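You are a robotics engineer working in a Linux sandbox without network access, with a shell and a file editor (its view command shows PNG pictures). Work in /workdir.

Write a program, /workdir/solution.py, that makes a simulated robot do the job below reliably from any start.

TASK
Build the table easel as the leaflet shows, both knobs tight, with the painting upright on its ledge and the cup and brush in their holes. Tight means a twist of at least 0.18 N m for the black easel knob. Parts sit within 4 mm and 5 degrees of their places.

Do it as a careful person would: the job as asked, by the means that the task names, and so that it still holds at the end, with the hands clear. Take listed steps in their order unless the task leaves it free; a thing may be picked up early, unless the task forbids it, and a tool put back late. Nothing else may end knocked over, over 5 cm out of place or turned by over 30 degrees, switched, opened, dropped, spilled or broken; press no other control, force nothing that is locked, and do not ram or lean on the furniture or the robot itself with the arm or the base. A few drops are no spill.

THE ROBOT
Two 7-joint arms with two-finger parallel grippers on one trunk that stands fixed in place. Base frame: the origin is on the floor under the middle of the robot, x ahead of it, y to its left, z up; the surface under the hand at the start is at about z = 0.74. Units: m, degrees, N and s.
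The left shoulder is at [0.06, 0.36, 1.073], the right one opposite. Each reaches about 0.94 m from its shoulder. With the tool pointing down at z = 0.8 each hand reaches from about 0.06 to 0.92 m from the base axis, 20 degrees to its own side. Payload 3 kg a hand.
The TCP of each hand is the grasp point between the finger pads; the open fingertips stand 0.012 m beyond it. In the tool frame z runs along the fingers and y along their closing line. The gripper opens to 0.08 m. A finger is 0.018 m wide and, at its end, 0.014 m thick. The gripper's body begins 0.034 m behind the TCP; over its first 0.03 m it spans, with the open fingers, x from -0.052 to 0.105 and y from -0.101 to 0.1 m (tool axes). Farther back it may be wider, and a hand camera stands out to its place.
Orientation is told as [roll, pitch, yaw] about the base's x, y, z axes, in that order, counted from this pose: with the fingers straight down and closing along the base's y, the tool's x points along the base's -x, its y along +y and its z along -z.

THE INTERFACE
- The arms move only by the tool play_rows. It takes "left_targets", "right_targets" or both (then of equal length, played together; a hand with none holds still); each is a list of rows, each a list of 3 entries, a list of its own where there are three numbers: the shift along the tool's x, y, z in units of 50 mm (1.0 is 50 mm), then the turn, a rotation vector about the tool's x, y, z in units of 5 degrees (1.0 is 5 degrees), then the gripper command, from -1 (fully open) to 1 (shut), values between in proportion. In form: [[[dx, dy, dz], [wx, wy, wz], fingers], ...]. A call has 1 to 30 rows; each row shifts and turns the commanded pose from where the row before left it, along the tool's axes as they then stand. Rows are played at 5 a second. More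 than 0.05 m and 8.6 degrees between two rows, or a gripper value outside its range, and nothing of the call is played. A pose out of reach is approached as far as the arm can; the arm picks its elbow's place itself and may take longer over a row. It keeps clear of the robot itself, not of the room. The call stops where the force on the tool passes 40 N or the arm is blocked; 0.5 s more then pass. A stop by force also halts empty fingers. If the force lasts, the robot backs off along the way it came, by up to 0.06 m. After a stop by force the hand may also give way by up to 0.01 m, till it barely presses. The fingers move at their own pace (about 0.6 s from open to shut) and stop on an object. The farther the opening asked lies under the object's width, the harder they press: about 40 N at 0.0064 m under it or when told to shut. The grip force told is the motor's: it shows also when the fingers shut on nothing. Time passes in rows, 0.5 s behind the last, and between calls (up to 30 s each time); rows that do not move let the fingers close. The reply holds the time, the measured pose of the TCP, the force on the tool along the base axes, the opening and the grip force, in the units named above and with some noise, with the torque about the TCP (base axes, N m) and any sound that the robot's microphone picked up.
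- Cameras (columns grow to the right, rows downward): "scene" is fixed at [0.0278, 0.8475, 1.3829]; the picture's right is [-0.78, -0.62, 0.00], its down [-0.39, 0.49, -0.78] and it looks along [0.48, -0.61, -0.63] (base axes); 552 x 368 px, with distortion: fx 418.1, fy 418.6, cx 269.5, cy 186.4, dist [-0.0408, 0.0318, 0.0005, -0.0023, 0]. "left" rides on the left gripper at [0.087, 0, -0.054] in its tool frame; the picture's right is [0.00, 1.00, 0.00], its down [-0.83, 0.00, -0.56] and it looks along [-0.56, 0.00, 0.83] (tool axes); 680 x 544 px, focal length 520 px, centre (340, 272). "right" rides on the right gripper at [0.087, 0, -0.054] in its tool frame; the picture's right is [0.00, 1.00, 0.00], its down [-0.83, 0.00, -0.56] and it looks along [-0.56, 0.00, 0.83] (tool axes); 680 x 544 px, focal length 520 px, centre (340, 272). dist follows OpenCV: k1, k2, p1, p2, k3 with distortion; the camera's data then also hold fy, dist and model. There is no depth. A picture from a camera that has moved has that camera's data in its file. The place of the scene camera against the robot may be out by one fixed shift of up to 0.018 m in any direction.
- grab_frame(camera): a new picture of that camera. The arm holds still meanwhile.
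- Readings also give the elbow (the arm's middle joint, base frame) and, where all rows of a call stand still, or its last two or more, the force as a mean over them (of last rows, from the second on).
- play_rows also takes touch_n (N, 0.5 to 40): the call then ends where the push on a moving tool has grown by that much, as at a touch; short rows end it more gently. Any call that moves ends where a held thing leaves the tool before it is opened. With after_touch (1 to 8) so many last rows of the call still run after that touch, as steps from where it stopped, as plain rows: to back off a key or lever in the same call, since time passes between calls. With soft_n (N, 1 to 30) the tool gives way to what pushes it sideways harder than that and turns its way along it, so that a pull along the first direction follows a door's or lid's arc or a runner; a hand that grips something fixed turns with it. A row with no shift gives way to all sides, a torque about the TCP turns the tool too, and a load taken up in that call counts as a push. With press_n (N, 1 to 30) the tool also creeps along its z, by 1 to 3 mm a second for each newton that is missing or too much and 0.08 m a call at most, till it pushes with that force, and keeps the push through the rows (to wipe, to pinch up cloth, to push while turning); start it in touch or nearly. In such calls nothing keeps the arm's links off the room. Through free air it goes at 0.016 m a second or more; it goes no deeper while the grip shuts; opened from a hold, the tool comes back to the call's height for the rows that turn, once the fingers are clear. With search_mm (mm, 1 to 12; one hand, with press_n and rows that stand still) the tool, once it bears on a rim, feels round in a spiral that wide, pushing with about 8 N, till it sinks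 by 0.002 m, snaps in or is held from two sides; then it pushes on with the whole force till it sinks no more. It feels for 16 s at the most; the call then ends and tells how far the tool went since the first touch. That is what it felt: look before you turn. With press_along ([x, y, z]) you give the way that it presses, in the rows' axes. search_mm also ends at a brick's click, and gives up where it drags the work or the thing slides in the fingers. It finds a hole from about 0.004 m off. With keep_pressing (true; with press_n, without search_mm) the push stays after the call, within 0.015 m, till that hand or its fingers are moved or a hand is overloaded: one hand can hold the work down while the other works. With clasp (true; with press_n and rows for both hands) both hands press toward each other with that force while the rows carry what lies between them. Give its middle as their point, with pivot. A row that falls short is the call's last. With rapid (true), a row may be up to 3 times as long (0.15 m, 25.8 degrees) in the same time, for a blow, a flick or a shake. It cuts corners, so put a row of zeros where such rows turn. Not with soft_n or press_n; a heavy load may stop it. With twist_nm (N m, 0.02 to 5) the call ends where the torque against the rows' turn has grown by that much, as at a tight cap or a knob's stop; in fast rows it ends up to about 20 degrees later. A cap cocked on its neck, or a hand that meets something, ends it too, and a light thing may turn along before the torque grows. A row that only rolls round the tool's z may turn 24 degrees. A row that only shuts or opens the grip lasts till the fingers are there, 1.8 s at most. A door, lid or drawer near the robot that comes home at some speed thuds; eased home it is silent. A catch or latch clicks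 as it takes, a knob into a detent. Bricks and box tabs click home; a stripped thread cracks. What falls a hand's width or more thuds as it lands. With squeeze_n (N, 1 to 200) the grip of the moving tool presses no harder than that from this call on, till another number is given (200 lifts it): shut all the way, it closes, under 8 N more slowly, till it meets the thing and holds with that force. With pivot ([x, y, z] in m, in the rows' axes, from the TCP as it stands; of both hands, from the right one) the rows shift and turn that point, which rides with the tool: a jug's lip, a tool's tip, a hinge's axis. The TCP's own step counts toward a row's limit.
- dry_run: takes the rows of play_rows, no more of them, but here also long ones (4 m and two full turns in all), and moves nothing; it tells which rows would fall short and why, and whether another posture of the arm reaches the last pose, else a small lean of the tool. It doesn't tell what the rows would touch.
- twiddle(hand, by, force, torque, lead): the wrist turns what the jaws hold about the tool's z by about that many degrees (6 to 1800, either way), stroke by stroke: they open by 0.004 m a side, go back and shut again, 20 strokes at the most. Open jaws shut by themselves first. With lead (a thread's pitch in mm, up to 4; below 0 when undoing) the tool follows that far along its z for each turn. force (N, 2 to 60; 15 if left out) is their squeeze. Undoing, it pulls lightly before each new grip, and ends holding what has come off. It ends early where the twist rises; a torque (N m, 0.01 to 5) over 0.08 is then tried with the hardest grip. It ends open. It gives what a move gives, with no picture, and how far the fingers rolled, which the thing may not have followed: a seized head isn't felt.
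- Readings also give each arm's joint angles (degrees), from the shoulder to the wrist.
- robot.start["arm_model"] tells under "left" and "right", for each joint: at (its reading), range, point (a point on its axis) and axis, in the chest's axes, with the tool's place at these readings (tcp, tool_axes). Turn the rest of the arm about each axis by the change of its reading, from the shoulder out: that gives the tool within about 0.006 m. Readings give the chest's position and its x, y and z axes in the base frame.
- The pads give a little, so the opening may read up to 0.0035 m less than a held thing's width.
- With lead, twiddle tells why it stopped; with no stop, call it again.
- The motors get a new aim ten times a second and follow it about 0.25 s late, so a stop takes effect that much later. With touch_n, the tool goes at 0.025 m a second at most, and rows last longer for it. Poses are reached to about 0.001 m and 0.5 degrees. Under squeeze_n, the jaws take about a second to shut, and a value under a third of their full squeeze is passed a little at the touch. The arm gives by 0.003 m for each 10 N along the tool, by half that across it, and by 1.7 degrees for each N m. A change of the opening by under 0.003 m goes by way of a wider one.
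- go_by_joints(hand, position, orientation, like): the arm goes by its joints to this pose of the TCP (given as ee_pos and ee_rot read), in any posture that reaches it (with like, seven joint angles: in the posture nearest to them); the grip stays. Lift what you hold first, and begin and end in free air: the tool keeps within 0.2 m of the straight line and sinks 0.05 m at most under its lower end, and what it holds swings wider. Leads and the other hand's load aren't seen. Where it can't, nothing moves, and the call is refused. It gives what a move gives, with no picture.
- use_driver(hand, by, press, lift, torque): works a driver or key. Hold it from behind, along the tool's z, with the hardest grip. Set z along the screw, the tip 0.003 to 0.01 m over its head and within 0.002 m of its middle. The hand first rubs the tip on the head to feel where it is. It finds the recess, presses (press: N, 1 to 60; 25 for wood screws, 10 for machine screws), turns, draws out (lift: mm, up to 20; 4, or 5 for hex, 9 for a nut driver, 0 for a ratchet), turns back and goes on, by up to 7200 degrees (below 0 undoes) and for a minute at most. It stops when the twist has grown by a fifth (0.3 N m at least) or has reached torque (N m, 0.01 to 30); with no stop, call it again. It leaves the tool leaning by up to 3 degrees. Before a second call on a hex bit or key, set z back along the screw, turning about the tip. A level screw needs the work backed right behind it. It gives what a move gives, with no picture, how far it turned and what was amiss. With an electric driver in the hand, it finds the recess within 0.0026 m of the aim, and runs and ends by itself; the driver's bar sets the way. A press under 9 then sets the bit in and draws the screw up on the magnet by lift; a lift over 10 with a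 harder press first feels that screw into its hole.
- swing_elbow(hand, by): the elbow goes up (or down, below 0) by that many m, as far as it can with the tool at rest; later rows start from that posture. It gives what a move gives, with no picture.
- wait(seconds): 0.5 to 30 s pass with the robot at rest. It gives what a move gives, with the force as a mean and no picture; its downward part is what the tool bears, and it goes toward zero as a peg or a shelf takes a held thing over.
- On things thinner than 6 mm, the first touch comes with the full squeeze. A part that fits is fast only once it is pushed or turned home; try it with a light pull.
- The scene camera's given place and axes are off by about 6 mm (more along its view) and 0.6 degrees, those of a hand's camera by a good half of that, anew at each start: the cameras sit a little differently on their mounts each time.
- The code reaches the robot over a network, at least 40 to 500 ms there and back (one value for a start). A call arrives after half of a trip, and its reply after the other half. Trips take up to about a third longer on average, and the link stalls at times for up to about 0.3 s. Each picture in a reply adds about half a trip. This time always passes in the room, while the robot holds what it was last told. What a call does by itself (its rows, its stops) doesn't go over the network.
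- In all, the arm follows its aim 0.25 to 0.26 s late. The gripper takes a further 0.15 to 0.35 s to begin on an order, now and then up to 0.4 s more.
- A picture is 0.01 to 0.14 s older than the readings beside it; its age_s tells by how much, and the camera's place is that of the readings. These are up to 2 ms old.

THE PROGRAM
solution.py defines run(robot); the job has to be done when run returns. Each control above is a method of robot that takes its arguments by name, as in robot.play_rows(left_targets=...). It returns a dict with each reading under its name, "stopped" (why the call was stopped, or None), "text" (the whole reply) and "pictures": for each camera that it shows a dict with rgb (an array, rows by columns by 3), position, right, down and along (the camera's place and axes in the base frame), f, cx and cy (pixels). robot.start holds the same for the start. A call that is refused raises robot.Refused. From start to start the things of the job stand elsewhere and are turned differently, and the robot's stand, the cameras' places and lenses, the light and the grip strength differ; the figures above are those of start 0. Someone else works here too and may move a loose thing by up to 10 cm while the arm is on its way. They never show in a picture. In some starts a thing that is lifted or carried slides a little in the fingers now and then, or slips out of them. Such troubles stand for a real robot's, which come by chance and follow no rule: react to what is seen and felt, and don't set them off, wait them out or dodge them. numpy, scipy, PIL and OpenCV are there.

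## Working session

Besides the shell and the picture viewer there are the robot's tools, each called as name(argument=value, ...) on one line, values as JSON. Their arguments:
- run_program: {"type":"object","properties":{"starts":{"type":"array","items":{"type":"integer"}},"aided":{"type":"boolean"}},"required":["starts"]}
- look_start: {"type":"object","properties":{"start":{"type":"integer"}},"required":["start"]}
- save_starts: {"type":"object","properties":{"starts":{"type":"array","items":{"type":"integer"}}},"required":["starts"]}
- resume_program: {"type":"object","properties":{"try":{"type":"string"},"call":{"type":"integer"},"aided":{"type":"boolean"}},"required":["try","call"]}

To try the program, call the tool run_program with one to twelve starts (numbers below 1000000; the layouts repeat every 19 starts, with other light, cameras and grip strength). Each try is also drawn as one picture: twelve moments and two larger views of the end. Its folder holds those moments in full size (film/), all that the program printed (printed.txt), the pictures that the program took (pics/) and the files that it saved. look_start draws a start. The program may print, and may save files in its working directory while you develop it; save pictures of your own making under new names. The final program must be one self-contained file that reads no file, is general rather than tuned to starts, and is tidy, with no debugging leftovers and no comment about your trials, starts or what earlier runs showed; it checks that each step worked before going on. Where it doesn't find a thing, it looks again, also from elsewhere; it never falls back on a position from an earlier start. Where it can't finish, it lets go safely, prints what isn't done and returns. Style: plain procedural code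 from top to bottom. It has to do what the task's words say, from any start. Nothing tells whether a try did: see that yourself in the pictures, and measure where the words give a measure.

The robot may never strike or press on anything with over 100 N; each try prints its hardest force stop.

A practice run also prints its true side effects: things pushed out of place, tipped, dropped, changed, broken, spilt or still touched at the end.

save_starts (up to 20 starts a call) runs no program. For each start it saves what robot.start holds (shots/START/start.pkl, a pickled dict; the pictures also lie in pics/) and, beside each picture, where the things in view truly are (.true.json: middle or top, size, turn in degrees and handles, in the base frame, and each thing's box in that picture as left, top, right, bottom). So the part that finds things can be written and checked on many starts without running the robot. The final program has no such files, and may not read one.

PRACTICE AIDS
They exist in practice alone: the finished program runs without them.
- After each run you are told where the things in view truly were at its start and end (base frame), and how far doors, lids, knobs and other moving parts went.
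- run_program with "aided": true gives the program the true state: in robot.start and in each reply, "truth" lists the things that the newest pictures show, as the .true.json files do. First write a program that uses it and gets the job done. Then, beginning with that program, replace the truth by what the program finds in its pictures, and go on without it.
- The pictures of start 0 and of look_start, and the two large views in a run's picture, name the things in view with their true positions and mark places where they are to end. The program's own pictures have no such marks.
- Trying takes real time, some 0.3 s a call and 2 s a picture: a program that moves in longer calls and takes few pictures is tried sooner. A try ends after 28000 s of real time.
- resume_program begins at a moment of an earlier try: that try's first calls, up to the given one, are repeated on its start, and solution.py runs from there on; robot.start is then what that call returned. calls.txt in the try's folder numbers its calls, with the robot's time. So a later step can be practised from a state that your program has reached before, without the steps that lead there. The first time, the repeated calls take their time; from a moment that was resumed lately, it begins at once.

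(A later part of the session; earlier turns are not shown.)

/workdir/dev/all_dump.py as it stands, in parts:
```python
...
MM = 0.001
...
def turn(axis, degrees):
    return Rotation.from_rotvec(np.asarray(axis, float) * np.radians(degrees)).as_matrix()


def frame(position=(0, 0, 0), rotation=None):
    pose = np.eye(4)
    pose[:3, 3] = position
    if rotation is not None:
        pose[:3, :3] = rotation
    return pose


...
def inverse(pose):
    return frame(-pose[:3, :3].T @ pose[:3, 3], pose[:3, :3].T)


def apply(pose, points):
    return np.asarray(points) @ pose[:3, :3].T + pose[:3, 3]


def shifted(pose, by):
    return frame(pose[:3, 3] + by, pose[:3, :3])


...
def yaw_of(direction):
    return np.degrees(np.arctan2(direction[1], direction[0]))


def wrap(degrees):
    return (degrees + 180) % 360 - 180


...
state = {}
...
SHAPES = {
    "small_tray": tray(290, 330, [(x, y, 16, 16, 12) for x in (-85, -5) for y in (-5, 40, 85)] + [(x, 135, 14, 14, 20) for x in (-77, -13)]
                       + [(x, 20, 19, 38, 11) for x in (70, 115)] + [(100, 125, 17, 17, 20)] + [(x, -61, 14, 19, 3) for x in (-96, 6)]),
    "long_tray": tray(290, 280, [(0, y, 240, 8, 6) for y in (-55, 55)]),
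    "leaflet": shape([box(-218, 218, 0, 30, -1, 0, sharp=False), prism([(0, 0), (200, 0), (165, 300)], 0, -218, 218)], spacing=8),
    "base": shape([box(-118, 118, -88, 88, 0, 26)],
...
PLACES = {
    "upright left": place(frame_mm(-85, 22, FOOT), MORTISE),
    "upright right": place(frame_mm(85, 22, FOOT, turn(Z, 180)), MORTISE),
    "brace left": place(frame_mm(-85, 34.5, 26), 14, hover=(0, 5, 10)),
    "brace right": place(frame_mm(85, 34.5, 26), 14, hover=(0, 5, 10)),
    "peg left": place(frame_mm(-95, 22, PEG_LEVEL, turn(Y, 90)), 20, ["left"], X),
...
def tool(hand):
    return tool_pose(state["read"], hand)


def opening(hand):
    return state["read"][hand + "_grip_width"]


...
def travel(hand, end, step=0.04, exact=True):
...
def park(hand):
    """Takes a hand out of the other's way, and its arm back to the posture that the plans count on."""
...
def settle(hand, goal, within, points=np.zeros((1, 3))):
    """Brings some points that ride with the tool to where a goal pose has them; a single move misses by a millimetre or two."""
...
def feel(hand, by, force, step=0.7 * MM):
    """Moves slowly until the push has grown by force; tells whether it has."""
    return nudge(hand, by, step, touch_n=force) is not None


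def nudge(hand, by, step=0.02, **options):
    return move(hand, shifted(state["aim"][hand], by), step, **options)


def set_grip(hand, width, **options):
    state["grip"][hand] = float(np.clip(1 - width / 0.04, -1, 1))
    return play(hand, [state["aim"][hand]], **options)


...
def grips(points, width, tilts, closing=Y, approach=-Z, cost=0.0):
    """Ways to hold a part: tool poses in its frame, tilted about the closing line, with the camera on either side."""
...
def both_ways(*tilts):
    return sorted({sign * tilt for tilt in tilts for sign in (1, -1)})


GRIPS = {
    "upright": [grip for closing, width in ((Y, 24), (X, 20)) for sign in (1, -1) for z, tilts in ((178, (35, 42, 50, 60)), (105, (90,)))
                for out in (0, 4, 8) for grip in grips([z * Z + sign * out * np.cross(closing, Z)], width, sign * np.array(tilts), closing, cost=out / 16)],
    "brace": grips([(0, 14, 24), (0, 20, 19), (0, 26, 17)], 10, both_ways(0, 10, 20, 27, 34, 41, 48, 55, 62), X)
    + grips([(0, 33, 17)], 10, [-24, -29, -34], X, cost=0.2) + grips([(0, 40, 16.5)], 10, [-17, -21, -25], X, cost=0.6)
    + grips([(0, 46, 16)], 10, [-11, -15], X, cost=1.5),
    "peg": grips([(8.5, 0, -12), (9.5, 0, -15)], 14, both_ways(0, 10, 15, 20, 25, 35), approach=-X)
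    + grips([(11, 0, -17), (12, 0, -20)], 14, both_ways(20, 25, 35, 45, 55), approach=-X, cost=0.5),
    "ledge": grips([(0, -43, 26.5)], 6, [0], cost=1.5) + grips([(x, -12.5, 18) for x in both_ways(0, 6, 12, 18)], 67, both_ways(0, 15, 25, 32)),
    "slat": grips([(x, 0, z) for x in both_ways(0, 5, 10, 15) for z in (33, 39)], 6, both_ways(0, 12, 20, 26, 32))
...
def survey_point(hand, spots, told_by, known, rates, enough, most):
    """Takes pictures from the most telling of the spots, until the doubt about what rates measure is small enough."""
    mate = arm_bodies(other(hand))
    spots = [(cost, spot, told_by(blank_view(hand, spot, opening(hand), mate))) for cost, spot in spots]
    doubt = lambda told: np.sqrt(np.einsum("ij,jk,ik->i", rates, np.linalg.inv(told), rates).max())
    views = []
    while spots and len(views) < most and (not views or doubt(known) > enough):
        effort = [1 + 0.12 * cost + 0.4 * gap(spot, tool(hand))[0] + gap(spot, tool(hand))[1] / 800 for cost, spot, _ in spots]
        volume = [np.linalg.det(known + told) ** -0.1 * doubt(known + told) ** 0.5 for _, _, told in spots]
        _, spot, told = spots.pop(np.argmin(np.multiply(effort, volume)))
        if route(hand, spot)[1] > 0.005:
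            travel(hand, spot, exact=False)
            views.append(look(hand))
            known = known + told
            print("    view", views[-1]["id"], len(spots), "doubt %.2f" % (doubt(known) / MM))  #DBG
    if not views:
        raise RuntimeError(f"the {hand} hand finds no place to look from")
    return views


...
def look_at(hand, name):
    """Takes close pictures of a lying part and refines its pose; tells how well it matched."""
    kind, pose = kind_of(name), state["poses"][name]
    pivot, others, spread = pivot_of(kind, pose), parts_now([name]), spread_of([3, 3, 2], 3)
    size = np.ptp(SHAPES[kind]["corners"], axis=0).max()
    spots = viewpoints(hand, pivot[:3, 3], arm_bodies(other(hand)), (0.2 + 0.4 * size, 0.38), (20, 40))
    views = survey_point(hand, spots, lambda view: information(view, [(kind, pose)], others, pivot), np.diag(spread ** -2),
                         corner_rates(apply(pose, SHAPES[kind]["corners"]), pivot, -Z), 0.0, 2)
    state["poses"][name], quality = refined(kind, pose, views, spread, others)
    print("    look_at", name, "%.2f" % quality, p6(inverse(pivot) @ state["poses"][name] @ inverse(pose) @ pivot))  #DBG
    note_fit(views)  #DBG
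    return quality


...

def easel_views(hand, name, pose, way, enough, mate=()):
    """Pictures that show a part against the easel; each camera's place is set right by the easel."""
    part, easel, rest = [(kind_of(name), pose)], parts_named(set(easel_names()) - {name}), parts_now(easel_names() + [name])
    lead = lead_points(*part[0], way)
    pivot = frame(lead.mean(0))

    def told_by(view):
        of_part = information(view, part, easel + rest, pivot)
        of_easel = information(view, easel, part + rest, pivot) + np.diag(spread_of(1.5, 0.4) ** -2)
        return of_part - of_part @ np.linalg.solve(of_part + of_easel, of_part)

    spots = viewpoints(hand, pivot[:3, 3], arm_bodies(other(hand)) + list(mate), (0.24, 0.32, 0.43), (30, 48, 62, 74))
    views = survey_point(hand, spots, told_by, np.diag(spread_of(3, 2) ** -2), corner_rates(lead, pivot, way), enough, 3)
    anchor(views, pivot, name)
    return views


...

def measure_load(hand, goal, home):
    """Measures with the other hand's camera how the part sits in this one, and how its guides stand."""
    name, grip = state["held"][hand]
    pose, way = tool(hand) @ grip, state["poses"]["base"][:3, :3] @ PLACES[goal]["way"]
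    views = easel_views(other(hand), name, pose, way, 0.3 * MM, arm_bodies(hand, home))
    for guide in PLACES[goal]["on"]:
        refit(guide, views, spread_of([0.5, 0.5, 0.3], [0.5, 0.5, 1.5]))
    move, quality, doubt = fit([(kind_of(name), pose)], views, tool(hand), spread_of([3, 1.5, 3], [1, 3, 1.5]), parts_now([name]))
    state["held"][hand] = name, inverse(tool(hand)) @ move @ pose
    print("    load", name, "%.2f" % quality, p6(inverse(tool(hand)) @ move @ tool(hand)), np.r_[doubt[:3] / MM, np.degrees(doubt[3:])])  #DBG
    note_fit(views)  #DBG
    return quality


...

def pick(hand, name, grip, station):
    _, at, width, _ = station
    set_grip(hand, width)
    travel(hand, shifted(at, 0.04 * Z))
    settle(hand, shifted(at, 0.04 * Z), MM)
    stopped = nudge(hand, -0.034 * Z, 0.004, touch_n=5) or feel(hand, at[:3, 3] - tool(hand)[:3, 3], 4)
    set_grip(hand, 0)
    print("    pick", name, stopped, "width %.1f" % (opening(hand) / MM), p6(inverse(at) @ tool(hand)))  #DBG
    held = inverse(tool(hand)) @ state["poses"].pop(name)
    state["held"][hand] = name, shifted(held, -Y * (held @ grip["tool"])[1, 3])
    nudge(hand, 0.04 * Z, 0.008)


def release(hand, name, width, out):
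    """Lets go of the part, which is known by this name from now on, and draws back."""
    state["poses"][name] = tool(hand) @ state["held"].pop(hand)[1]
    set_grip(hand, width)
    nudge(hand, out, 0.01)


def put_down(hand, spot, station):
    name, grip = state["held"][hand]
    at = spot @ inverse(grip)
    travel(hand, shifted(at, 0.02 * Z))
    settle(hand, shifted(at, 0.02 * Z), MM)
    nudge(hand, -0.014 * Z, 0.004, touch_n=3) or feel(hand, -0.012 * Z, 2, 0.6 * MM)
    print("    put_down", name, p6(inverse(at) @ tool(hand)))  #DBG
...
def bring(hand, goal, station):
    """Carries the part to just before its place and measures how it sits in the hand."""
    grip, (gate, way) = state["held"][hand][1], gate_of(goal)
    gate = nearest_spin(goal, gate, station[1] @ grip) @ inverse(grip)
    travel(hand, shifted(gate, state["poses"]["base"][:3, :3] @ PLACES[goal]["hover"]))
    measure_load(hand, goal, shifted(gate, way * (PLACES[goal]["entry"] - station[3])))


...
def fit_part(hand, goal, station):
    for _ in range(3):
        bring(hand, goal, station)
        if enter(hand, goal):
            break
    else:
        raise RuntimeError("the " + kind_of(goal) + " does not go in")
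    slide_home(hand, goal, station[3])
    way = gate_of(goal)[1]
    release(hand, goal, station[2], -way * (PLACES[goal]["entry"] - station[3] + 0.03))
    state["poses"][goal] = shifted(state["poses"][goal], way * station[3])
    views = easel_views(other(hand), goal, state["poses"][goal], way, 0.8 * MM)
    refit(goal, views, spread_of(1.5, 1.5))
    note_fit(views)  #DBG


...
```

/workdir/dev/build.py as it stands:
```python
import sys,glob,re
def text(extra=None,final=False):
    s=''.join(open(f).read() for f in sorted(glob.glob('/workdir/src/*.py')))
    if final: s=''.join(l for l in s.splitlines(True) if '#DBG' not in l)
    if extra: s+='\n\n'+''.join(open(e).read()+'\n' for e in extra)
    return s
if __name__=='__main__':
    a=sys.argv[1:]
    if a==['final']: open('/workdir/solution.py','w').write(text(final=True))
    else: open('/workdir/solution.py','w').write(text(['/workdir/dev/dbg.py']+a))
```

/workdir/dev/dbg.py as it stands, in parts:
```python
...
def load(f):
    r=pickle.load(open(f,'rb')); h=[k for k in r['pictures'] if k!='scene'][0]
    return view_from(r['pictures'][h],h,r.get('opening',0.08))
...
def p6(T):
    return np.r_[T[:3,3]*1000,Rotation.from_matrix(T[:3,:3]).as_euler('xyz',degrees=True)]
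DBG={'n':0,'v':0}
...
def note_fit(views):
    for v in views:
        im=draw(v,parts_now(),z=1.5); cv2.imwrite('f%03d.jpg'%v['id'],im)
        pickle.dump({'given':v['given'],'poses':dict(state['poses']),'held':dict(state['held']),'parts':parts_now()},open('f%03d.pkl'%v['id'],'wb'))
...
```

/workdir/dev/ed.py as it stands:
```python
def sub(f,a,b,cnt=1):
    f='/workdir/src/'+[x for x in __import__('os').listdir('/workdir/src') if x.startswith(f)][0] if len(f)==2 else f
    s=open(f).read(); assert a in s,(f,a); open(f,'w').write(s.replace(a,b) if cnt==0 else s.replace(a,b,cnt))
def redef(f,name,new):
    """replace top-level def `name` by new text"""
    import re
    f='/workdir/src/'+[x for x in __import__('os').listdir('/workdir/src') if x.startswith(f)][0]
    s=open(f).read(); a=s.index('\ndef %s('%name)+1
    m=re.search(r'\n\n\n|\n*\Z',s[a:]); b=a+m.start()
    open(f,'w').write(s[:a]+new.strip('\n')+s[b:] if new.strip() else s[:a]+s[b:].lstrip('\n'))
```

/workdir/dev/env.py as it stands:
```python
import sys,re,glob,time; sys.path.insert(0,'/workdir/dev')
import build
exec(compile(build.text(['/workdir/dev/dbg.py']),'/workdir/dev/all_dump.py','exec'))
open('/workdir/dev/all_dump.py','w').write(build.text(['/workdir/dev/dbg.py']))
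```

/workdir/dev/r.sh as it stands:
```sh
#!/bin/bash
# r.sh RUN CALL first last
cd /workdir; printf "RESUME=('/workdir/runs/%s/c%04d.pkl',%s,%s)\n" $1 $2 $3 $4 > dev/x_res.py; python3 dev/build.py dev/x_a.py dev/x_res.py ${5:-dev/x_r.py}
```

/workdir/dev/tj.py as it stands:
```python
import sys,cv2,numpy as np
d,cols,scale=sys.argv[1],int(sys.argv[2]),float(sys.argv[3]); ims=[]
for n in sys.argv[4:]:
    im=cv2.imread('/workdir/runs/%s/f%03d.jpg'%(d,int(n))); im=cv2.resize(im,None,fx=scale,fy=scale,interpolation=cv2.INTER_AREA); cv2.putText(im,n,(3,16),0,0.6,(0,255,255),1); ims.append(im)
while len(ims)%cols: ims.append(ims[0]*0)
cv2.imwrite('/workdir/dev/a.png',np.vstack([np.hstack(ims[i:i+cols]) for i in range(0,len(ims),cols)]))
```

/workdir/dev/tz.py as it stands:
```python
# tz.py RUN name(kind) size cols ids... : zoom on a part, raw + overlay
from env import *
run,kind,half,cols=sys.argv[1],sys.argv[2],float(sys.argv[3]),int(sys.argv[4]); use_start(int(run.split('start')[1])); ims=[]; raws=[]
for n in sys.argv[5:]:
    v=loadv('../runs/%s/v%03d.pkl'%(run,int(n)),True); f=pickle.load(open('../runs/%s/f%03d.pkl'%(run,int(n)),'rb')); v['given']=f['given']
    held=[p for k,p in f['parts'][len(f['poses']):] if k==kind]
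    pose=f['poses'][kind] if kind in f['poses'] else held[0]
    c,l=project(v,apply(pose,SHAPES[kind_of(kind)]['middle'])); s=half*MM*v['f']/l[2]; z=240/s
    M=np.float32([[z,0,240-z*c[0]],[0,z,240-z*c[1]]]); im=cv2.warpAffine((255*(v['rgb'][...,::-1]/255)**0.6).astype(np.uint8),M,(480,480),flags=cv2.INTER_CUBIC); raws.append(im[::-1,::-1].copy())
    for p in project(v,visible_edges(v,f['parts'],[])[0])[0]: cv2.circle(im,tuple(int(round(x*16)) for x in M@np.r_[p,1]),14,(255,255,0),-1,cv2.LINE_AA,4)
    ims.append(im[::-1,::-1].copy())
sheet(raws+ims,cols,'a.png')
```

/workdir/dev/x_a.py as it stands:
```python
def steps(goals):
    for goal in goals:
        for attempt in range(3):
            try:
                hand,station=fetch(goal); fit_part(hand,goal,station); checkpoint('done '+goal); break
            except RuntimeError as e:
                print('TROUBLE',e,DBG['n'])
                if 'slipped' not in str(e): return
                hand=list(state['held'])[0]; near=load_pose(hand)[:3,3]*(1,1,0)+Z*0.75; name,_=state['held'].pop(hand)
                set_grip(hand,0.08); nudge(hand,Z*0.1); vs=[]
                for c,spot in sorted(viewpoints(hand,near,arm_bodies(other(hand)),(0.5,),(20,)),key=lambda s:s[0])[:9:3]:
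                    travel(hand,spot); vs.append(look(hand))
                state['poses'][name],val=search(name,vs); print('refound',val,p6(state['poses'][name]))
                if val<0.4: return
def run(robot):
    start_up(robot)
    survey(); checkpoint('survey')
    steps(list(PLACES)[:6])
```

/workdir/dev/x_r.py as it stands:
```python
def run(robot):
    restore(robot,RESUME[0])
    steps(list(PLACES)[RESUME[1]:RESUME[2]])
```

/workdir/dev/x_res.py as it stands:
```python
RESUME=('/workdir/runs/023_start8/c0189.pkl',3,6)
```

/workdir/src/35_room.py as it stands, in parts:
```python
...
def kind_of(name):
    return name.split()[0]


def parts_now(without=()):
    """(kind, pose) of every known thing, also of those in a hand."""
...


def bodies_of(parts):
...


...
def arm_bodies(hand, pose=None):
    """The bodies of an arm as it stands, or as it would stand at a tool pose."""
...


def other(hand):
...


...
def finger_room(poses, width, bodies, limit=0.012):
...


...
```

resume_program(try="023_start8", call=189)

```text
start 8: the program ran to its end; ended at 714 s after 105 calls; force stops 0; side effects: none; picture: runs/024_start8/film.png
truly, at the start (base frame, m): easel base middle [0.489, 0.207, 0.753], turned 5.0 degrees; easel upright middle [0.526, 0.648, 0.762], turned 5.0 degrees; easel brace middle [0.555, -0.13, 0.77], turned -90.0 degrees; red ledge peg middle [0.474, 0.026, 0.753], turned 0.0 degrees; easel upright middle [0.524, 0.596, 0.762], turned 5.0 degrees; easel brace middle [0.555, -0.175, 0.77], turned -90.0 degrees; red ledge peg middle [0.474, -0.056, 0.753], turned -180.0 degrees; easel ledge middle [0.447, 0.512, 0.769], turned 168.0 degrees; easel slat middle [0.53, -0.015, 0.765], turned -90.0 degrees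; easel slat middle [0.575, -0.015, 0.765], turned -90.0 degrees; easel slat middle [0.62, -0.015, 0.765], turned -90.0 degrees; easel top rail middle [0.512, 0.428, 0.758], turned -3.0 degrees; flower painting middle [0.67, -0.015, 0.821], turned -90.0 degrees; teal dipper middle [0.537, -0.261, 0.757], turned 37.0 degrees; purple brush middle [0.66, -0.16, 0.823], turned -90.0 degrees; black easel knob middle [0.418, -0.216, 0.75], turned -127.0 degrees
truly, at the end (base frame, m): easel base middle [0.489, 0.207, 0.753], turned 5.0 degrees; easel upright middle [0.572, 0.237, 0.854], turned -175.0 degrees; easel brace middle [0.4, 0.257, 0.776], turned 5.0 degrees; red ledge peg middle [0.472, 0.025, 0.753], turned -8.0 degrees; easel upright middle [0.402, 0.221, 0.854], turned 5.0 degrees; easel ledge middle [0.447, 0.512, 0.769], turned 168.0 degrees; easel slat middle [0.53, -0.015, 0.765], turned -90.0 degrees; easel slat middle [0.575, -0.015, 0.765], turned -90.0 degrees; easel top rail middle [0.512, 0.428, 0.758], turned -3.0 degrees; flower painting middle [0.67, -0.015, 0.821], turned -90.0 degrees; teal dipper middle [0.537, -0.261, 0.757], turned 37.0 degrees; purple brush middle [0.66, -0.16, 0.823], turned -90.0 degrees; black easel knob middle [0.418, -0.216, 0.75], turned -126.0 degrees; long parts board middle [0.517, 0.536, 0.746], turned -93.0 degrees; table easel leaflet middle [0.858, 0.246, 0.873], turned -91.0 degrees; small parts board middle [0.535, -0.06, 0.754], turned -90.0 degrees
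79.62   27.27   89.91] load [85.53 34.38 35.48 -0.19  0.21  0.28] F [-0.52  0.95  1.4 ] T [ 0.02 -0.01  0.04] w8.9  []
    slide tool [  86.54   77.98   43.97 -179.72   27.37   90.01] load [85.5  34.87 30.66 -0.29  0.13  0.43] F [ 2.22 -1.    0.3 ] T [-0.07 -0.03  0.07] w8.9  []
    home tool [  86.72   77.76   42.47 -179.62   27.27   89.91] load [85.55 34.68 29.09 -0.19  0.21  0.28] F [ 0.57 -1.46  0.5 ] T [0.   0.01 0.03] w8.9 by as much as was asked; the c []
    view 50 20 doubt 1.88
    view 51 19 doubt 0.89
    view 52 18 doubt 0.75
    anchor 50 0.88 0.94 [-0.09  0.18  0.09] [-0.09  0.13 -0.96 -0.18  0.19 -0.09]
    anchor 51 0.88 0.92 [-0.09  0.18  0.09] [-0.05 -0.05 -0.18 -0.15  0.07  0.07]
    anchor 52 0.88 0.91 [-0.09  0.18  0.09] [-0.14 -0.61 -0.56  0.01  0.04  0.11]
    refit brace right 0.94 [ 0.18 -0.45  1.76 -1.05 -0.6   0.06]
== call 253 done brace right t=610 cpu=11
    view 53 54 doubt 0.65
    view 54 53 doubt 0.40
    look_at peg 1 0.88 [-1.06 -0.59  0.99 -0.    0.74 -0.37]
  plan 2.0 peg 1 right [ 12.   0. -20.   0. -70.   0.]  drop 0
    pick peg 1 False width 0.3 [-0.39 -1.36 -6.52 -0.03 -0.31 -0.17]
    view 55 36 doubt 1.55
    view 56 35 doubt 0.49
    view 57 34 doubt 0.43
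    anchor 55 0.89 0.83 [ 1.67 -0.55  0.01] [-0.46  0.35 -0.54 -0.18 -0.09 -0.08]
    anchor 56 0.89 0.95 [ 1.67 -0.55  0.01] [ 0.01 -0.08 -0.   -0.19  0.07 -0.06]
    anchor 57 0.89 0.88 [ 1.67 -0.55  0.01] [-0.18  0.03  0.65 -0.16  0.13  0.02]
    refit upright left 0.93 [-0.57  0.24  0.39  0.02  0.09 -0.2 ]
    load peg 1 0.22 [ 4.3  -0.01 -0.05 -0.03  1.38  0.23] [0.82 0.65 0.49 0.96 1.38 1.22]
    hop [0. 0.] tool [-139.43   30.38   77.75  148.93  -15.64    9.82] load [-112.54   22.29   63.05  -89.97   60.24  -89.85] F [-0.15  0.62  0.  ] T [-0.01 -0.03 -0.03] w0.3  []
    slide tool [-125.94   30.77   77.46  148.93  -15.54    9.82] load [-99.08  22.67  62.72 -90.17  60.22 -90.02] F [-0.1   0.01 -0.2 ] T [-0.02  0.01 -0.01] w0.3  []
    home tool [-119.06   31.35   76.76  148.93  -15.64    9.82] load [-92.17  23.25  62.07 -89.97  60.24 -89.85] F [-0.09  0.11 -1.  ] T [ 0.03 -0.   -0.01] w0.3  []
    view 58 59 doubt 1.43
    view 59 58 doubt 0.49
    anchor 58 0.91 0.95 [ 0.04 -0.21 -0.28] [-0.16 -0.16 -0.45 -0.24  0.17  0.37]
    anchor 59 0.91 0.93 [ 0.04 -0.21 -0.28] [ 0.1   0.13 -0.04 -0.31  0.07  0.27]
    refit peg left 0.48 [ -0.03  -1.32   0.02  -0.76  -2.14 -29.73]
== call 292 done peg left t=709 cpu=19
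TROUBLE the right hand did not arrive 294
```

```bash
cd /workdir/dev && cut -c1-200 ../runs/024_start8/printed.txt | head -22; grep -A12 "^26[0-9] " ../runs/024_start8/log.txt | cut -c1-200 | sed -n 1,22p;  tail -6 ../runs/024_start8/log.txt; tail -7 ../runs/024_start8/texts.txt; export OMP_NUM_THREADS=1; python3 tz.py 024_start8 "brace right" 45 3 50 51 52; cp a.png b.png;  python3 tz.py 024_start8 "peg 1" 35 2 53 54; python3 -c "
import cv2,numpy as np
cv2.imwrite('a.png',cv2.resize(np.hstack([cv2.imread('b.png'),cv2.imread('a.png')]),None,fx=.8,fy=.8,interpolation=cv2.INTER_AREA))"
```

```text
    view 43 48 doubt 0.56
    view 44 47 doubt 0.25
    look_at brace 1 0.89 [ 0.36  0.19 -0.46 -0.25  0.58  0.99]
  plan 3.8 brace 1 left [  0.  26.  17. 180.   0. -90.] relay drop 0
    pick brace 1 False width 9.5 [ 1.01 -0.08 -0.77 -0.31 -0.3   0.29]
    put_down brace 1 [-0.57 -0.34  1.95 -0.29 -0.1   0.1 ]
== call 209 relay brace right t=527 cpu=7
    view 45 56 doubt 0.56
    view 46 55 doubt 0.24
    look_at brace 1 0.94 [ 1.88  0.34 -0.55 -0.59  0.73 -0.26]
  plan 2.1 brace 1 left [  0.   40.   16.5 180.   25.   90. ]  drop 0
    pick brace 1 False width 8.9 [-0.35 -0.53 -0.41  0.42  0.03  0.17]
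    view 47 22 doubt 1.50
    view 48 21 doubt 0.43
    view 49 20 doubt 0.34
    anchor 47 0.90 0.95 [-0.32  0.04 -0.04] [ 0.01 -0.15  0.26  0.    0.08  0.04]
    anchor 48 0.90 0.96 [-0.32  0.04 -0.04] [-0.12  0.23 -0.54 -0.2   0.27  0.29]
    anchor 49 0.90 0.95 [-0.32  0.04 -0.04] [-0.32  0.18 -1.08 -0.16  0.24 -0.02]
    load brace 1 0.89 [-4.04 -1.08 -1.5   0.16  2.11 -0.27] [0.29 0.26 0.19 0.41 0.44 0.41]
    hop [0. 0.] tool [  86.73   77.96   52.47 -179.62   27.27   90.01] load [85.64 34.88 39.09 -0.19  0.21  0.38] F [ 0.38 -0.23  0.  ] T [0.04 0.01 0.04] w8.9 by as much as was asked; the c []
    hop [0. 0.] tool [  86.69   77.46   48.87 -179.62   27.27   89.91] load [85.53 34.38 35.48 -0.19  0.21  0.28] F [-0.52  0.95  1.4 ] T [ 0.02 -0.01  0.04] w8.9  []
    slide tool [  86.54   77.98   43.97 -179.72   27.37   90.01] load [85.5  34.87 30.66 -0.29  0.13  0.43] F [ 2.22 -1.    0.3 ] T [-0.07 -0.03  0.07] w8.9  []
260 play_rows {'right_targets': 1} -> None
    right [458.5  89.1 863. ] [-29.6, 5.3, -8.4] F[0.1, -0.2, 0.7] T[0.02, 0.01, -0.02] w37.7 g0 q[53.8, 40.5, -2.7, 88.3, -8.7, 79.7, 62.1]
261 play_rows {'right_targets': 23} -> None
    right [472.1  44.1 803.9] [0.3, 19.0, 90.1] F[0.2, 0.7, 0.2] T[-0.04, 0.02, 0.01] w37.7 g0 q[42.0, 35.3, 5.8, 108.2, -20.2, 52.9, -28.4]
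262 play_rows {'right_targets': 1} -> None
    right [472.4  42.9 805.6] [0.3, 19.0, 90.2] F[0.0, -0.4, -0.2] T[0.02, 0.01, -0.02] w37.7 g0 q[41.9, 34.9, 5.8, 108.5, -20.2, 52.8, -28.5]
263 play_rows {'right_targets': 1} -> None
    right [471.7  43.7 806.4] [0.3, 19.0, 90.2] F[0.6, -0.1, -0.9] T[-0.03, 0.02, 0.02] w37.7 g0 q[41.9, 34.9, 5.9, 108.5, -20.2, 53.0, -28.5]
264 play_rows {'right_targets': 1} -> None
    right [473.3  43.7 807.7] [0.3, 19.0, 90.2] F[-0.3, 0.0, 0.6] T[-0.01, -0.02, 0.03] w37.7 g0 q[41.8, 34.9, 5.9, 108.3, -20.1, 53.1, -28.6]
265 play_rows {'right_targets': 1} -> None
    right [473.3  43.7 807.7] [0.3, 19.0, 90.2] F[-0.4, -0.6, 0.3] T[-0.02, -0.01, 0.0] w37.7 g0 q[41.8, 34.9, 5.9, 108.3, -20.2, 53.1, -28.6]
266 play_rows {'right_targets': 1} -> None
    right [473.2  43.4 806.5] [0.3, 19.0, 90.2] F[-0.7, -0.4, -0.3] T[0.0, 0.03, 0.01] w37.7 g0 q[41.8, 35.0, 5.8, 108.3, -20.2, 53.0, -28.6]
267 play_rows {'right_targets': 9, 'touch_n': 5} -> None
    right [472.3  43.5 771.6] [0.3, 19.0, 90.2] F[0.1, -0.1, -0.9] T[0.0, 0.02, 0.0] w37.7 g0 q[42.2, 39.1, 5.3, 107.3, -21.2, 50.1, -27.4]
268 play_rows {'right_targets': 8, 'touch_n': 4} -> None
    right [473.7  43.3 767.6] [0.3, 19.0, 90.2] F[-0.2, 0.5, -0.5] T[0.0, -0.02, 0.0] w37.7 g0 q[42.1, 39.7, 5.2, 107.0, -21.3, 49.7, -27.4]
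269 play_rows {'right_targets': 1} -> None
    right [474.1  46.3 772.6] [0.1, 18.7, 90.2] F[-1.3, 1.4, 11.6] T[0.02, 0.01, 0.01] w0.3 g27 q[42.2, 39.3, 5.4, 106.9, -21.2, 50.0, -27.4]
270 play_rows {'right_targets': 6} -> None
    right [473.7  43.  806.9] [0.3, 19.0, 90.2] F[-0.1, -0.1, 0.0] T[0.05, 0.01, 0.0] w0.3 g26 q[41.5, 34.9, 6.1, 108.3, -20.4, 53.1, -28.5]
    left [511.1 323.3 868.5] [-52.0, -20.8, -77.5] F[-0.5, -0.4, 0.3] T[0.04, -0.04, 0.0] w22.1 g0 q[-38.4, 38.8, 37.6, 108.6, 2.6, 88.9, -85.8]
292 grab_frame {'camera': 'left'} -> None
293 play_rows {'right_targets': 30} -> None
    right [316.6 219.6 828.3] [31.1, 15.6, -165.0] F[-0.3, -0.6, 0.0] T[0.01, -0.01, 0.02] w26.0 g0 q[36.6, 60.0, 52.2, 85.2, -67.1, 91.9, -85.9]
294 play_rows {'right_targets': 11} -> None
    right [323.1 225.7 825.5] [31.0, 16.8, -167.6] F[0.1, -0.6, 0.4] T[-0.02, -0.01, -0.02] w26.0 g0 q[38.1, 61.2, 51.1, 82.1, -66.9, 92.7, -84.5]
right_gripper_force: 0.0
right_joint angles: [38.1, 61.2, 51.1, 82.1, -66.9, 92.7, -84.5]
right_elbow: [0.2593, -0.1245, 1.1831]
right hand out of reach, approached as far as the arm can: row 1 (row 1: the arm would meet the other arm; short by 0.016 m and 4.0 degrees)
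right joints allow a turn about the tool's z of: [0.0, -120.0]
chest position: [0.0001, 0.0002, 1.0729]
chest axes: [[1.0, 0.0, 0.0], [0.0, 1.0, -0.0001], [0.0, 0.0001, 1.0]]
```

View /workdir/dev/a.png

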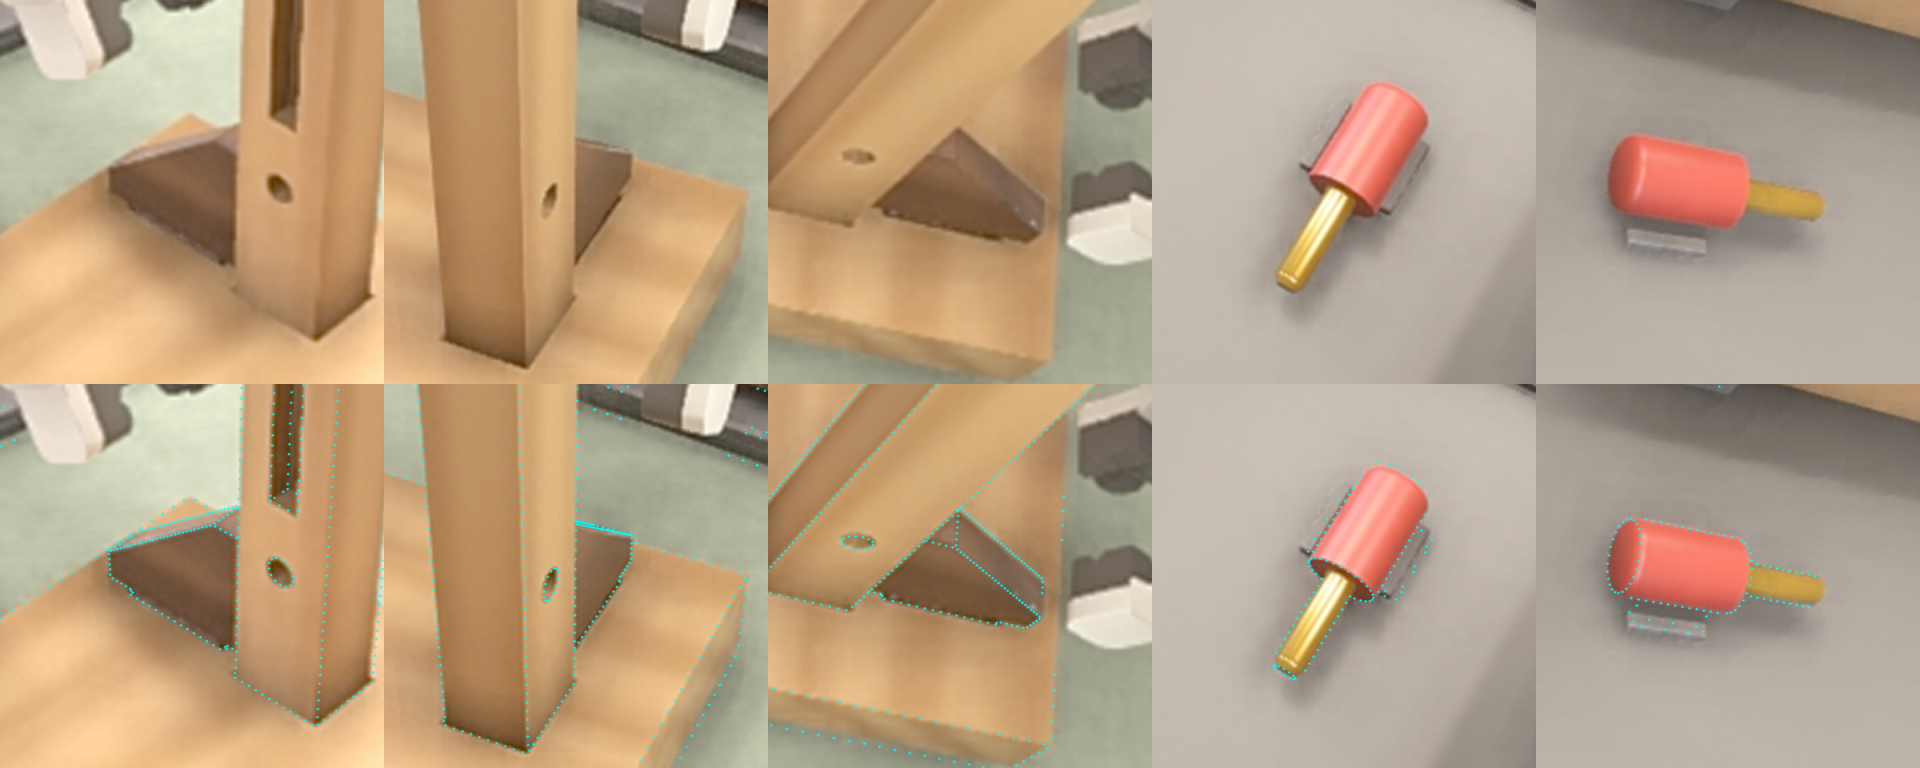

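```bash
cd /workdir/dev && python3 -c "
import json
for t in json.load(open('../shots/8/pics/000_scene.true.json'))['things']: print(t)" | cut -c1-260; python3 - <<'EOF'
from ed import *
sub('60','''    "peg": grips([(8.5, 0, -12), (9.5, 0, -15)], 14, both_ways(0, 10, 15, 20, 25, 35), approach=-X)
    + grips([(11, 0, -17), (12, 0, -20)], 14, both_ways(20, 25, 35, 45, 55), approach=-X, cost=0.5),
''','''    "peg": [grip for tilt, x, z in ((0, 8.7, -12), (10, 9.6, -14.2), (20, 10, -16.6), (28, 9.9, -18.7), (36, 9.5, -20.8), (45, 8.9, -23.1))
            for grip in grips([(x, 0, z)], 14, [tilt], approach=-X, cost=tilt / 60)],
''')
redef('80','pick','''
def pick(hand, name, grip, station):
    """Grips a part and lifts it; where the fingertips have to go near to the ground, they feel for it first."""
    _, at, width, _ = station
    set_grip(hand, width)
    travel(hand, shifted(at, 0.04 * Z))
    settle(hand, shifted(at, 0.04 * Z), MM)
    if nudge(hand, -0.034 * Z, 0.004, touch_n=5):
        nudge(hand, 0.05 * Z, 0.008)
        raise RuntimeError("the fingers met something above the " + kind_of(name))
    depths = np.arange(0, 6, 0.25) * MM
    blocked = finger_room(np.array([shifted(at, -depth * Z) for depth in depths]), width, bodies_of(parts_now([name]))) < 0
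    spare = depths[blocked.argmax()]
    if feel(hand, (at[2, 3] - tool(hand)[2, 3] - blocked.any() * (spare + 3 * MM)) * Z, 3):
        at = shifted(at, np.clip(tool(hand)[2, 3] + max(spare, MM) - at[2, 3], -3 * MM, 3 * MM) * Z)
    settle(hand, at, 0.8 * MM)
    set_grip(hand, 0)
    print("    pick", name, "width %.1f" % (opening(hand) / MM), p6(inverse(at) @ tool(hand)), "dz %.1f" % ((at - station[1])[2, 3] / MM), spare / MM)  #DBG
    if not -3.5 * MM < opening(hand) - grip["width"] < 1.5 * MM:
        set_grip(hand, width)
        nudge(hand, 0.05 * Z, 0.008)
        raise RuntimeError("the fingers missed the " + kind_of(name))
    held = inverse(tool(hand)) @ shifted(state["poses"].pop(name), (at - station[1])[:3, 3])
    state["held"][hand] = name, shifted(held, -Y * (held @ grip["tool"])[1, 3])
    nudge(hand, 0.04 * Z, 0.008)
''')
sub('80','''    measure_load(hand, goal, shifted(gate, way * (PLACES[goal]["entry"] - station[3])))
''','''    measure_load(hand, goal)
    park(other(hand))
''')
sub('70','def measure_load(hand, goal, home):','def measure_load(hand, goal):')
sub('70',', 0.3 * MM, arm_bodies(hand, home))',', 0.3 * MM)')
sub('70','enough, mate=()):','enough):')
sub('70',' + list(mate),',',')
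sub('80','views = easel_views(other(hand), goal,','views = easel_views(hand, goal,')
sub('80','''    note_fit(views)  #DBG
''','''    note_fit(views)  #DBG
    true_state(goal)  #DBG
''')
EOF
cat >> dbg.py <<'EOF'
TN={'easel base':'base','easel upright':'upright','easel brace':'brace','red ledge peg':'peg','easel ledge':'ledge','easel slat':'slat','easel top rail':'rail','flower painting':'painting','teal dipper':'cup','purple brush':'brush','black easel knob':'knob'}
def true_state(goal):
    tr=state['read'].get('truth')
    if not tr: return
    tr=tr['things'] if isinstance(tr,dict) else tr
    b=[t for t in tr if t['name']=='easel base']
    B=frame(np.array(b[0]['centre'])-0.013*Z,turn(Z,b[0]['yaw'])) if b else state['poses']['base']
    want=apply(PLACES[goal]['pose'],SHAPES[kind_of(goal)]['middle'])
    c=[(np.linalg.norm(apply(inverse(B),t['centre'])-want),k) for k,t in enumerate(tr) if TN.get(t['name'])==kind_of(goal)]
    if c: t=tr[min(c)[1]]; print('    TRUE',goal,(apply(inverse(B),t['centre'])-want)*1000,'yaw',wrap(t['yaw']-yaw_of(B[:3,0])),'tilt',t['tilt'],'base err',p6(inverse(B)@state['poses']['base'])[[0,1,5]])
EOF
export OMP_NUM_THREADS=1; python3 -c "
from env import *
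for g in GRIPS['peg'][::2]: print(g['tool'][:3,2].round(2), apply(g['tool'],np.array([[9,0,12],[-9,0,12]])*MM).round(4).tolist())"; ./r.sh 024_start8 253 4 7
```

```text
{'name': 'easel base', 'centre': [0.489, 0.207, 0.753], 'size': [0.236, 0.176, 0.026], 'yaw': 5.0, 'tilt': 0, 'foot_top_z': [0.74, 0.766], 'box': [226, 158, 328, 235]}
{'name': 'easel upright', 'centre': [0.526, 0.648, 0.762], 'size': [0.02, 0.024, 0.217], 'yaw': 5.0, 'tilt': 90, 'foot_top_z': [0.752, 0.772], 'box': [127, 271, 191, 329]}
{'name': 'easel brace', 'centre': [0.555, -0.13, 0.77], 'size': [0.01, 0.045, 0.047], 'yaw': -90.0, 'tilt': 0, 'foot_top_z': [0.747, 0.794], 'box': [316, 115, 329, 125]}
{'name': 'red ledge peg', 'centre': [0.474, 0.026, 0.753], 'size': [0.014, 0.014, 0.042], 'yaw': 0.0, 'tilt': 90, 'foot_top_z': [0.745, 0.761], 'box': [311, 157, 320, 167]}
{'name': 'easel upright', 'centre': [0.524, 0.596, 0.762], 'size': [0.02, 0.024, 0.217], 'yaw': 5.0, 'tilt': 90, 'foot_top_z': [0.752, 0.772], 'box': [143, 257, 207, 313]}
{'name': 'easel brace', 'centre': [0.555, -0.175, 0.77], 'size': [0.01, 0.045, 0.047], 'yaw': -90.0, 'tilt': 0, 'foot_top_z': [0.747, 0.794], 'box': [323, 108, 337, 118]}
{'name': 'red ledge peg', 'centre': [0.474, -0.056, 0.753], 'size': [0.014, 0.014, 0.042], 'yaw': -180.0, 'tilt': 90, 'foot_top_z': [0.745, 0.761], 'box': [326, 141, 335, 151]}
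{'name': 'easel ledge', 'centre': [0.447, 0.512, 0.769], 'size': [0.224, 0.067, 0.034], 'yaw': 168.0, 'tilt': 1, 'foot_top_z': [0.749, 0.789], 'box': [181, 235, 257, 316]}
{'name': 'easel slat', 'centre': [0.53, -0.015, 0.765], 'size': [0.16, 0.006, 0.039], 'yaw': -90.0, 'tilt': 0, 'foot_top_z': [0.746, 0.785], 'box': [293, 125, 323, 163]}
{'name': 'easel slat', 'centre': [0.575, -0.015, 0.765], 'size': [0.16, 0.006, 0.039], 'yaw': -90.0, 'tilt': 0, 'foot_top_z': [0.746, 0.785], 'box': [281, 120, 313, 156]}
{'name': 'easel slat', 'centre': [0.62, -0.015, 0.765], 'size': [0.16, 0.006, 0.039], 'yaw': -90.0, 'tilt': 0, 'foot_top_z': [0.746, 0.785], 'box': [269, 114, 301, 150]}
{'name': 'easel top rail', 'centre': [0.512, 0.428, 0.758], 'size': [0.208, 0.028, 0.012], 'yaw': -3.0, 'tilt': 0, 'foot_top_z': [0.752, 0.764], 'box': [189, 217, 253, 267]}
{'name': 'flower painting', 'centre': [0.67, -0.015, 0.821], 'size': [0.105, 0.004, 0.15], 'yaw': -90.0, 'tilt': 0, 'foot_top_z': [0.746, 0.896], 'box': [263, 92, 284, 138]}
{'name': 'teal dipper', 'centre': [0.537, -0.261, 0.757], 'size': [0.04, 0.04, 0.034], 'yaw': 37.0, 'tilt': 0, 'foot_top_z': [0.74, 0.774], 'box': [341, 97, 354, 111]}
{'name': 'purple brush', 'centre': [0.66, -0.16, 0.823], 'size': [0.01, 0.01, 0.154], 'yaw': -90.0, 'tilt': 0, 'foot_top_z': [0.746, 0.9], 'box': [300, 71, 304, 104]}
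{'name': 'black easel knob', 'centre': [0.418, -0.216, 0.75], 'size': [0.028, 0.027, 0.014], 'yaw': -127.0, 'tilt': 23, 'foot_top_z': [0.736, 0.764], 'box': [366, 123, 375, 130]}
[-1.  0.  0.] [[-0.0033, 0.0, -0.003], [-0.0033, 0.0, -0.021]]
[-0.98  0.    0.17] [[-0.0007, 0.0, -0.0033], [-0.0038, 0.0, -0.021]]
[-0.94  0.    0.34] [[0.0018, 0.0, -0.004], [-0.0044, 0.0, -0.021]]
[-0.88  0.    0.47] [[0.0035, 0.0, -0.0051], [-0.0049, 0.0, -0.021]]
[-0.81  0.    0.59] [[0.0051, 0.0, -0.0065], [-0.0055, 0.0, -0.021]]
[-0.71  0.    0.71] [[0.0068, 0.0, -0.0083], [-0.0059, 0.0, -0.021]]
```

```bash
cd /workdir/dev && ./r.sh 024_start8 253 4 8
```

```text
(no output)
```

resume_program(try="024_start8", call=253, aided=true)

```text
start 8: the program ran to its end; ended at 702 s after 40 calls; force stops 0; side effects: none; picture: runs/025_start8/film.png
truly, at the start (base frame, m): easel base middle [0.489, 0.207, 0.753], turned 5.0 degrees; easel upright middle [0.526, 0.648, 0.762], turned 5.0 degrees; easel brace middle [0.555, -0.13, 0.77], turned -90.0 degrees; red ledge peg middle [0.474, 0.026, 0.753], turned 0.0 degrees; easel upright middle [0.524, 0.596, 0.762], turned 5.0 degrees; easel brace middle [0.555, -0.175, 0.77], turned -90.0 degrees; red ledge peg middle [0.474, -0.056, 0.753], turned -180.0 degrees; easel ledge middle [0.447, 0.512, 0.769], turned 168.0 degrees; easel slat middle [0.53, -0.015, 0.765], turned -90.0 degrees; easel slat middle [0.575, -0.015, 0.765], turned -90.0 degrees; easel slat middle [0.62, -0.015, 0.765], turned -90.0 degrees; easel top rail middle [0.512, 0.428, 0.758], turned -3.0 degrees; flower painting middle [0.67, -0.015, 0.821], turned -90.0 degrees; teal dipper middle [0.537, -0.261, 0.757], turned 37.0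 degrees; purple brush middle [0.66, -0.16, 0.823], turned -90.0 degrees; black easel knob middle [0.418, -0.216, 0.75], turned -127.0 degrees
truly, at the end (base frame, m): easel base middle [0.489, 0.207, 0.753], turned 5.0 degrees; easel upright middle [0.572, 0.237, 0.854], turned -175.0 degrees; easel brace middle [0.4, 0.257, 0.776], turned 5.0 degrees; red ledge peg middle [0.392, 0.221, 0.802], turned 96.0 degrees; easel upright middle [0.403, 0.222, 0.854], turned 5.0 degrees; easel brace middle [0.569, 0.272, 0.776], turned 5.0 degrees; red ledge peg middle [0.474, -0.056, 0.753], turned -180.0 degrees; easel ledge middle [0.447, 0.512, 0.769], turned 168.0 degrees; easel slat middle [0.53, -0.015, 0.765], turned -90.0 degrees; easel slat middle [0.575, -0.015, 0.765], turned -90.0 degrees; easel slat middle [0.62, -0.015, 0.765], turned -90.0 degrees; easel top rail middle [0.512, 0.428, 0.758], turned -3.0 degrees; flower painting middle [0.67, -0.015, 0.821], turned -90.0 degrees; black easel knob middle [0.418, -0.216, 0.75], turned -126.0 degrees; long parts board middle [0.517, 0.536, 0.746], turned -93.0 degrees; small parts board middle [0.535, -0.06, 0.754], turned -90.0 degrees
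    view 53 54 doubt 0.65
    view 54 53 doubt 0.40
    look_at peg 1 0.82 [-1.18 -0.53  1.13 -0.    0.65 -0.42]
  plan 3.3 peg 1 right [  9.9   0.  -18.7   0.  -62.    0. ]  drop 0
    pick peg 1 width 12.9 [-0.4   0.61 -0.15 -0.13  0.01 -0.12] dz -0.8 2.75
    view 55 53 doubt 1.79
    view 56 52 doubt 0.40
    view 57 51 doubt 0.32
    anchor 55 0.90 0.96 [ 1.51 -0.78  0.15] [-0.66  1.38 -1.38  0.24  0.15 -0.33]
    anchor 56 0.90 0.96 [ 1.51 -0.78  0.15] [ 0.05  0.5   0.3  -0.12  0.16 -0.15]
    anchor 57 0.90 0.95 [ 1.51 -0.78  0.15] [ 0.37  0.68  0.27 -0.3   0.21 -0.3 ]
    refit upright left 0.99 [-0.44  0.48  0.48  0.18  0.04  0.36]
    load peg 1 0.95 [-1.    1.61 -1.72  0.02  1.16 -0.73] [0.19 0.33 0.16 0.95 0.48 0.8 ]
    hop [0. 0.] tool [-126.93   27.6    69.66  147.13  -23.23   13.97] load [-109.59   21.72   63.08  -90.22   59.94  -89.77] F [-0.43 -0.36 -0.9 ] T [ 0.02 -0.01 -0.02] w12.9  []
    slide tool [-117.8    27.55   69.97  147.13  -23.23   13.97] load [-100.45   21.67   63.38  -90.22   59.94  -89.77] F [-1.08  0.3  -1.4 ] T [-0.01  0.03 -0.03] w12.9  []
    home tool [-111.31   27.15   69.57  147.13  -23.23   13.97] load [-93.96  21.27  62.99 -90.22  59.94 -89.77] F [-0.42  0.84 -0.7 ] T [0.02 0.02 0.  ] w12.9 by as much as was asked; the c []
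    view 58 63 doubt 1.76
    view 59 62 doubt 0.72
    anchor 58 0.67 0.72 [-0.97  1.18 -0.22] [-0.04  0.02  0.4  -0.04  0.18  0.1 ]
    anchor 59 0.67 0.75 [-0.97  1.18 -0.22] [ 0.22  0.09  0.37 -0.06  0.23  0.11]
    refit peg left 0.75 [  2.95  -0.37  -2.44   0.58  -1.21 -30.05]
    TRUE peg left [0.59 0.4  0.  ] yaw 91.0 tilt 92 base err [-0.89 -0.3   0.1 ]
== call 291 done peg left t=698 cpu=6
TROUBLE the right hand did not arrive 293
```

```bash
cd /workdir/dev && tail -8 ../runs/025_start8/log.txt; tail -7 ../runs/025_start8/texts.txt;  python3 tj.py 025_start8 3 0.62 56 58 59
```

```text
    right [315.2 194.2 841.8] [32.9, 23.2, -160.7] F[-0.6, 0.7, 0.8] T[0.01, -0.02, 0.03] w25.8 g0 q[58.0, 40.3, 19.8, 98.0, -50.7, 73.4, -88.3]
290 play_rows {'right_targets': 1} -> None
    right [315.1 194.2 841.8] [32.7, 23.7, -161.3] F[0.5, -0.3, 0.2] T[-0.04, 0.01, 0.01] w25.8 g0 q[58.1, 40.3, 19.7, 98.0, -50.8, 73.4, -87.6]
291 grab_frame {'camera': 'right'} -> None
292 play_rows {'right_targets': 30} -> None
    right [315.1 194.2 841.8] [32.7, 23.7, -161.3] F[-0.3, 0.5, 0.1] T[-0.02, 0.0, 0.0] w25.8 g0 q[58.1, 40.3, 19.7, 98.0, -50.8, 73.4, -87.6]
293 play_rows {'right_targets': 8} -> None
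    right [415.2 293.3 829.6] [21.9, 39.6, 166.7] F[0.1, 0.8, -0.1] T[0.01, 0.03, 0.0] w25.8 g0 q[69.6, 81.1, 8.9, 25.7, -47.1, 97.1, -81.8]
right_gripper_force: 0.1
right_joint angles: [69.6, 81.1, 8.9, 25.7, -47.1, 97.1, -81.8]
right_elbow: [0.1611, -0.0505, 1.041]
right hand out of reach, approached as far as the arm can: row 5 (row 5: the arm is stretched; short by 0.009 m and 2.0 degrees)
right joints allow a turn about the tool's z of: [200.0, -120.0]
chest position: [0.0002, 0.0001, 1.0729]
chest axes: [[1.0, 0.0, -0.0001], [0.0, 1.0, 0.0], [0.0001, 0.0, 1.0]]
```

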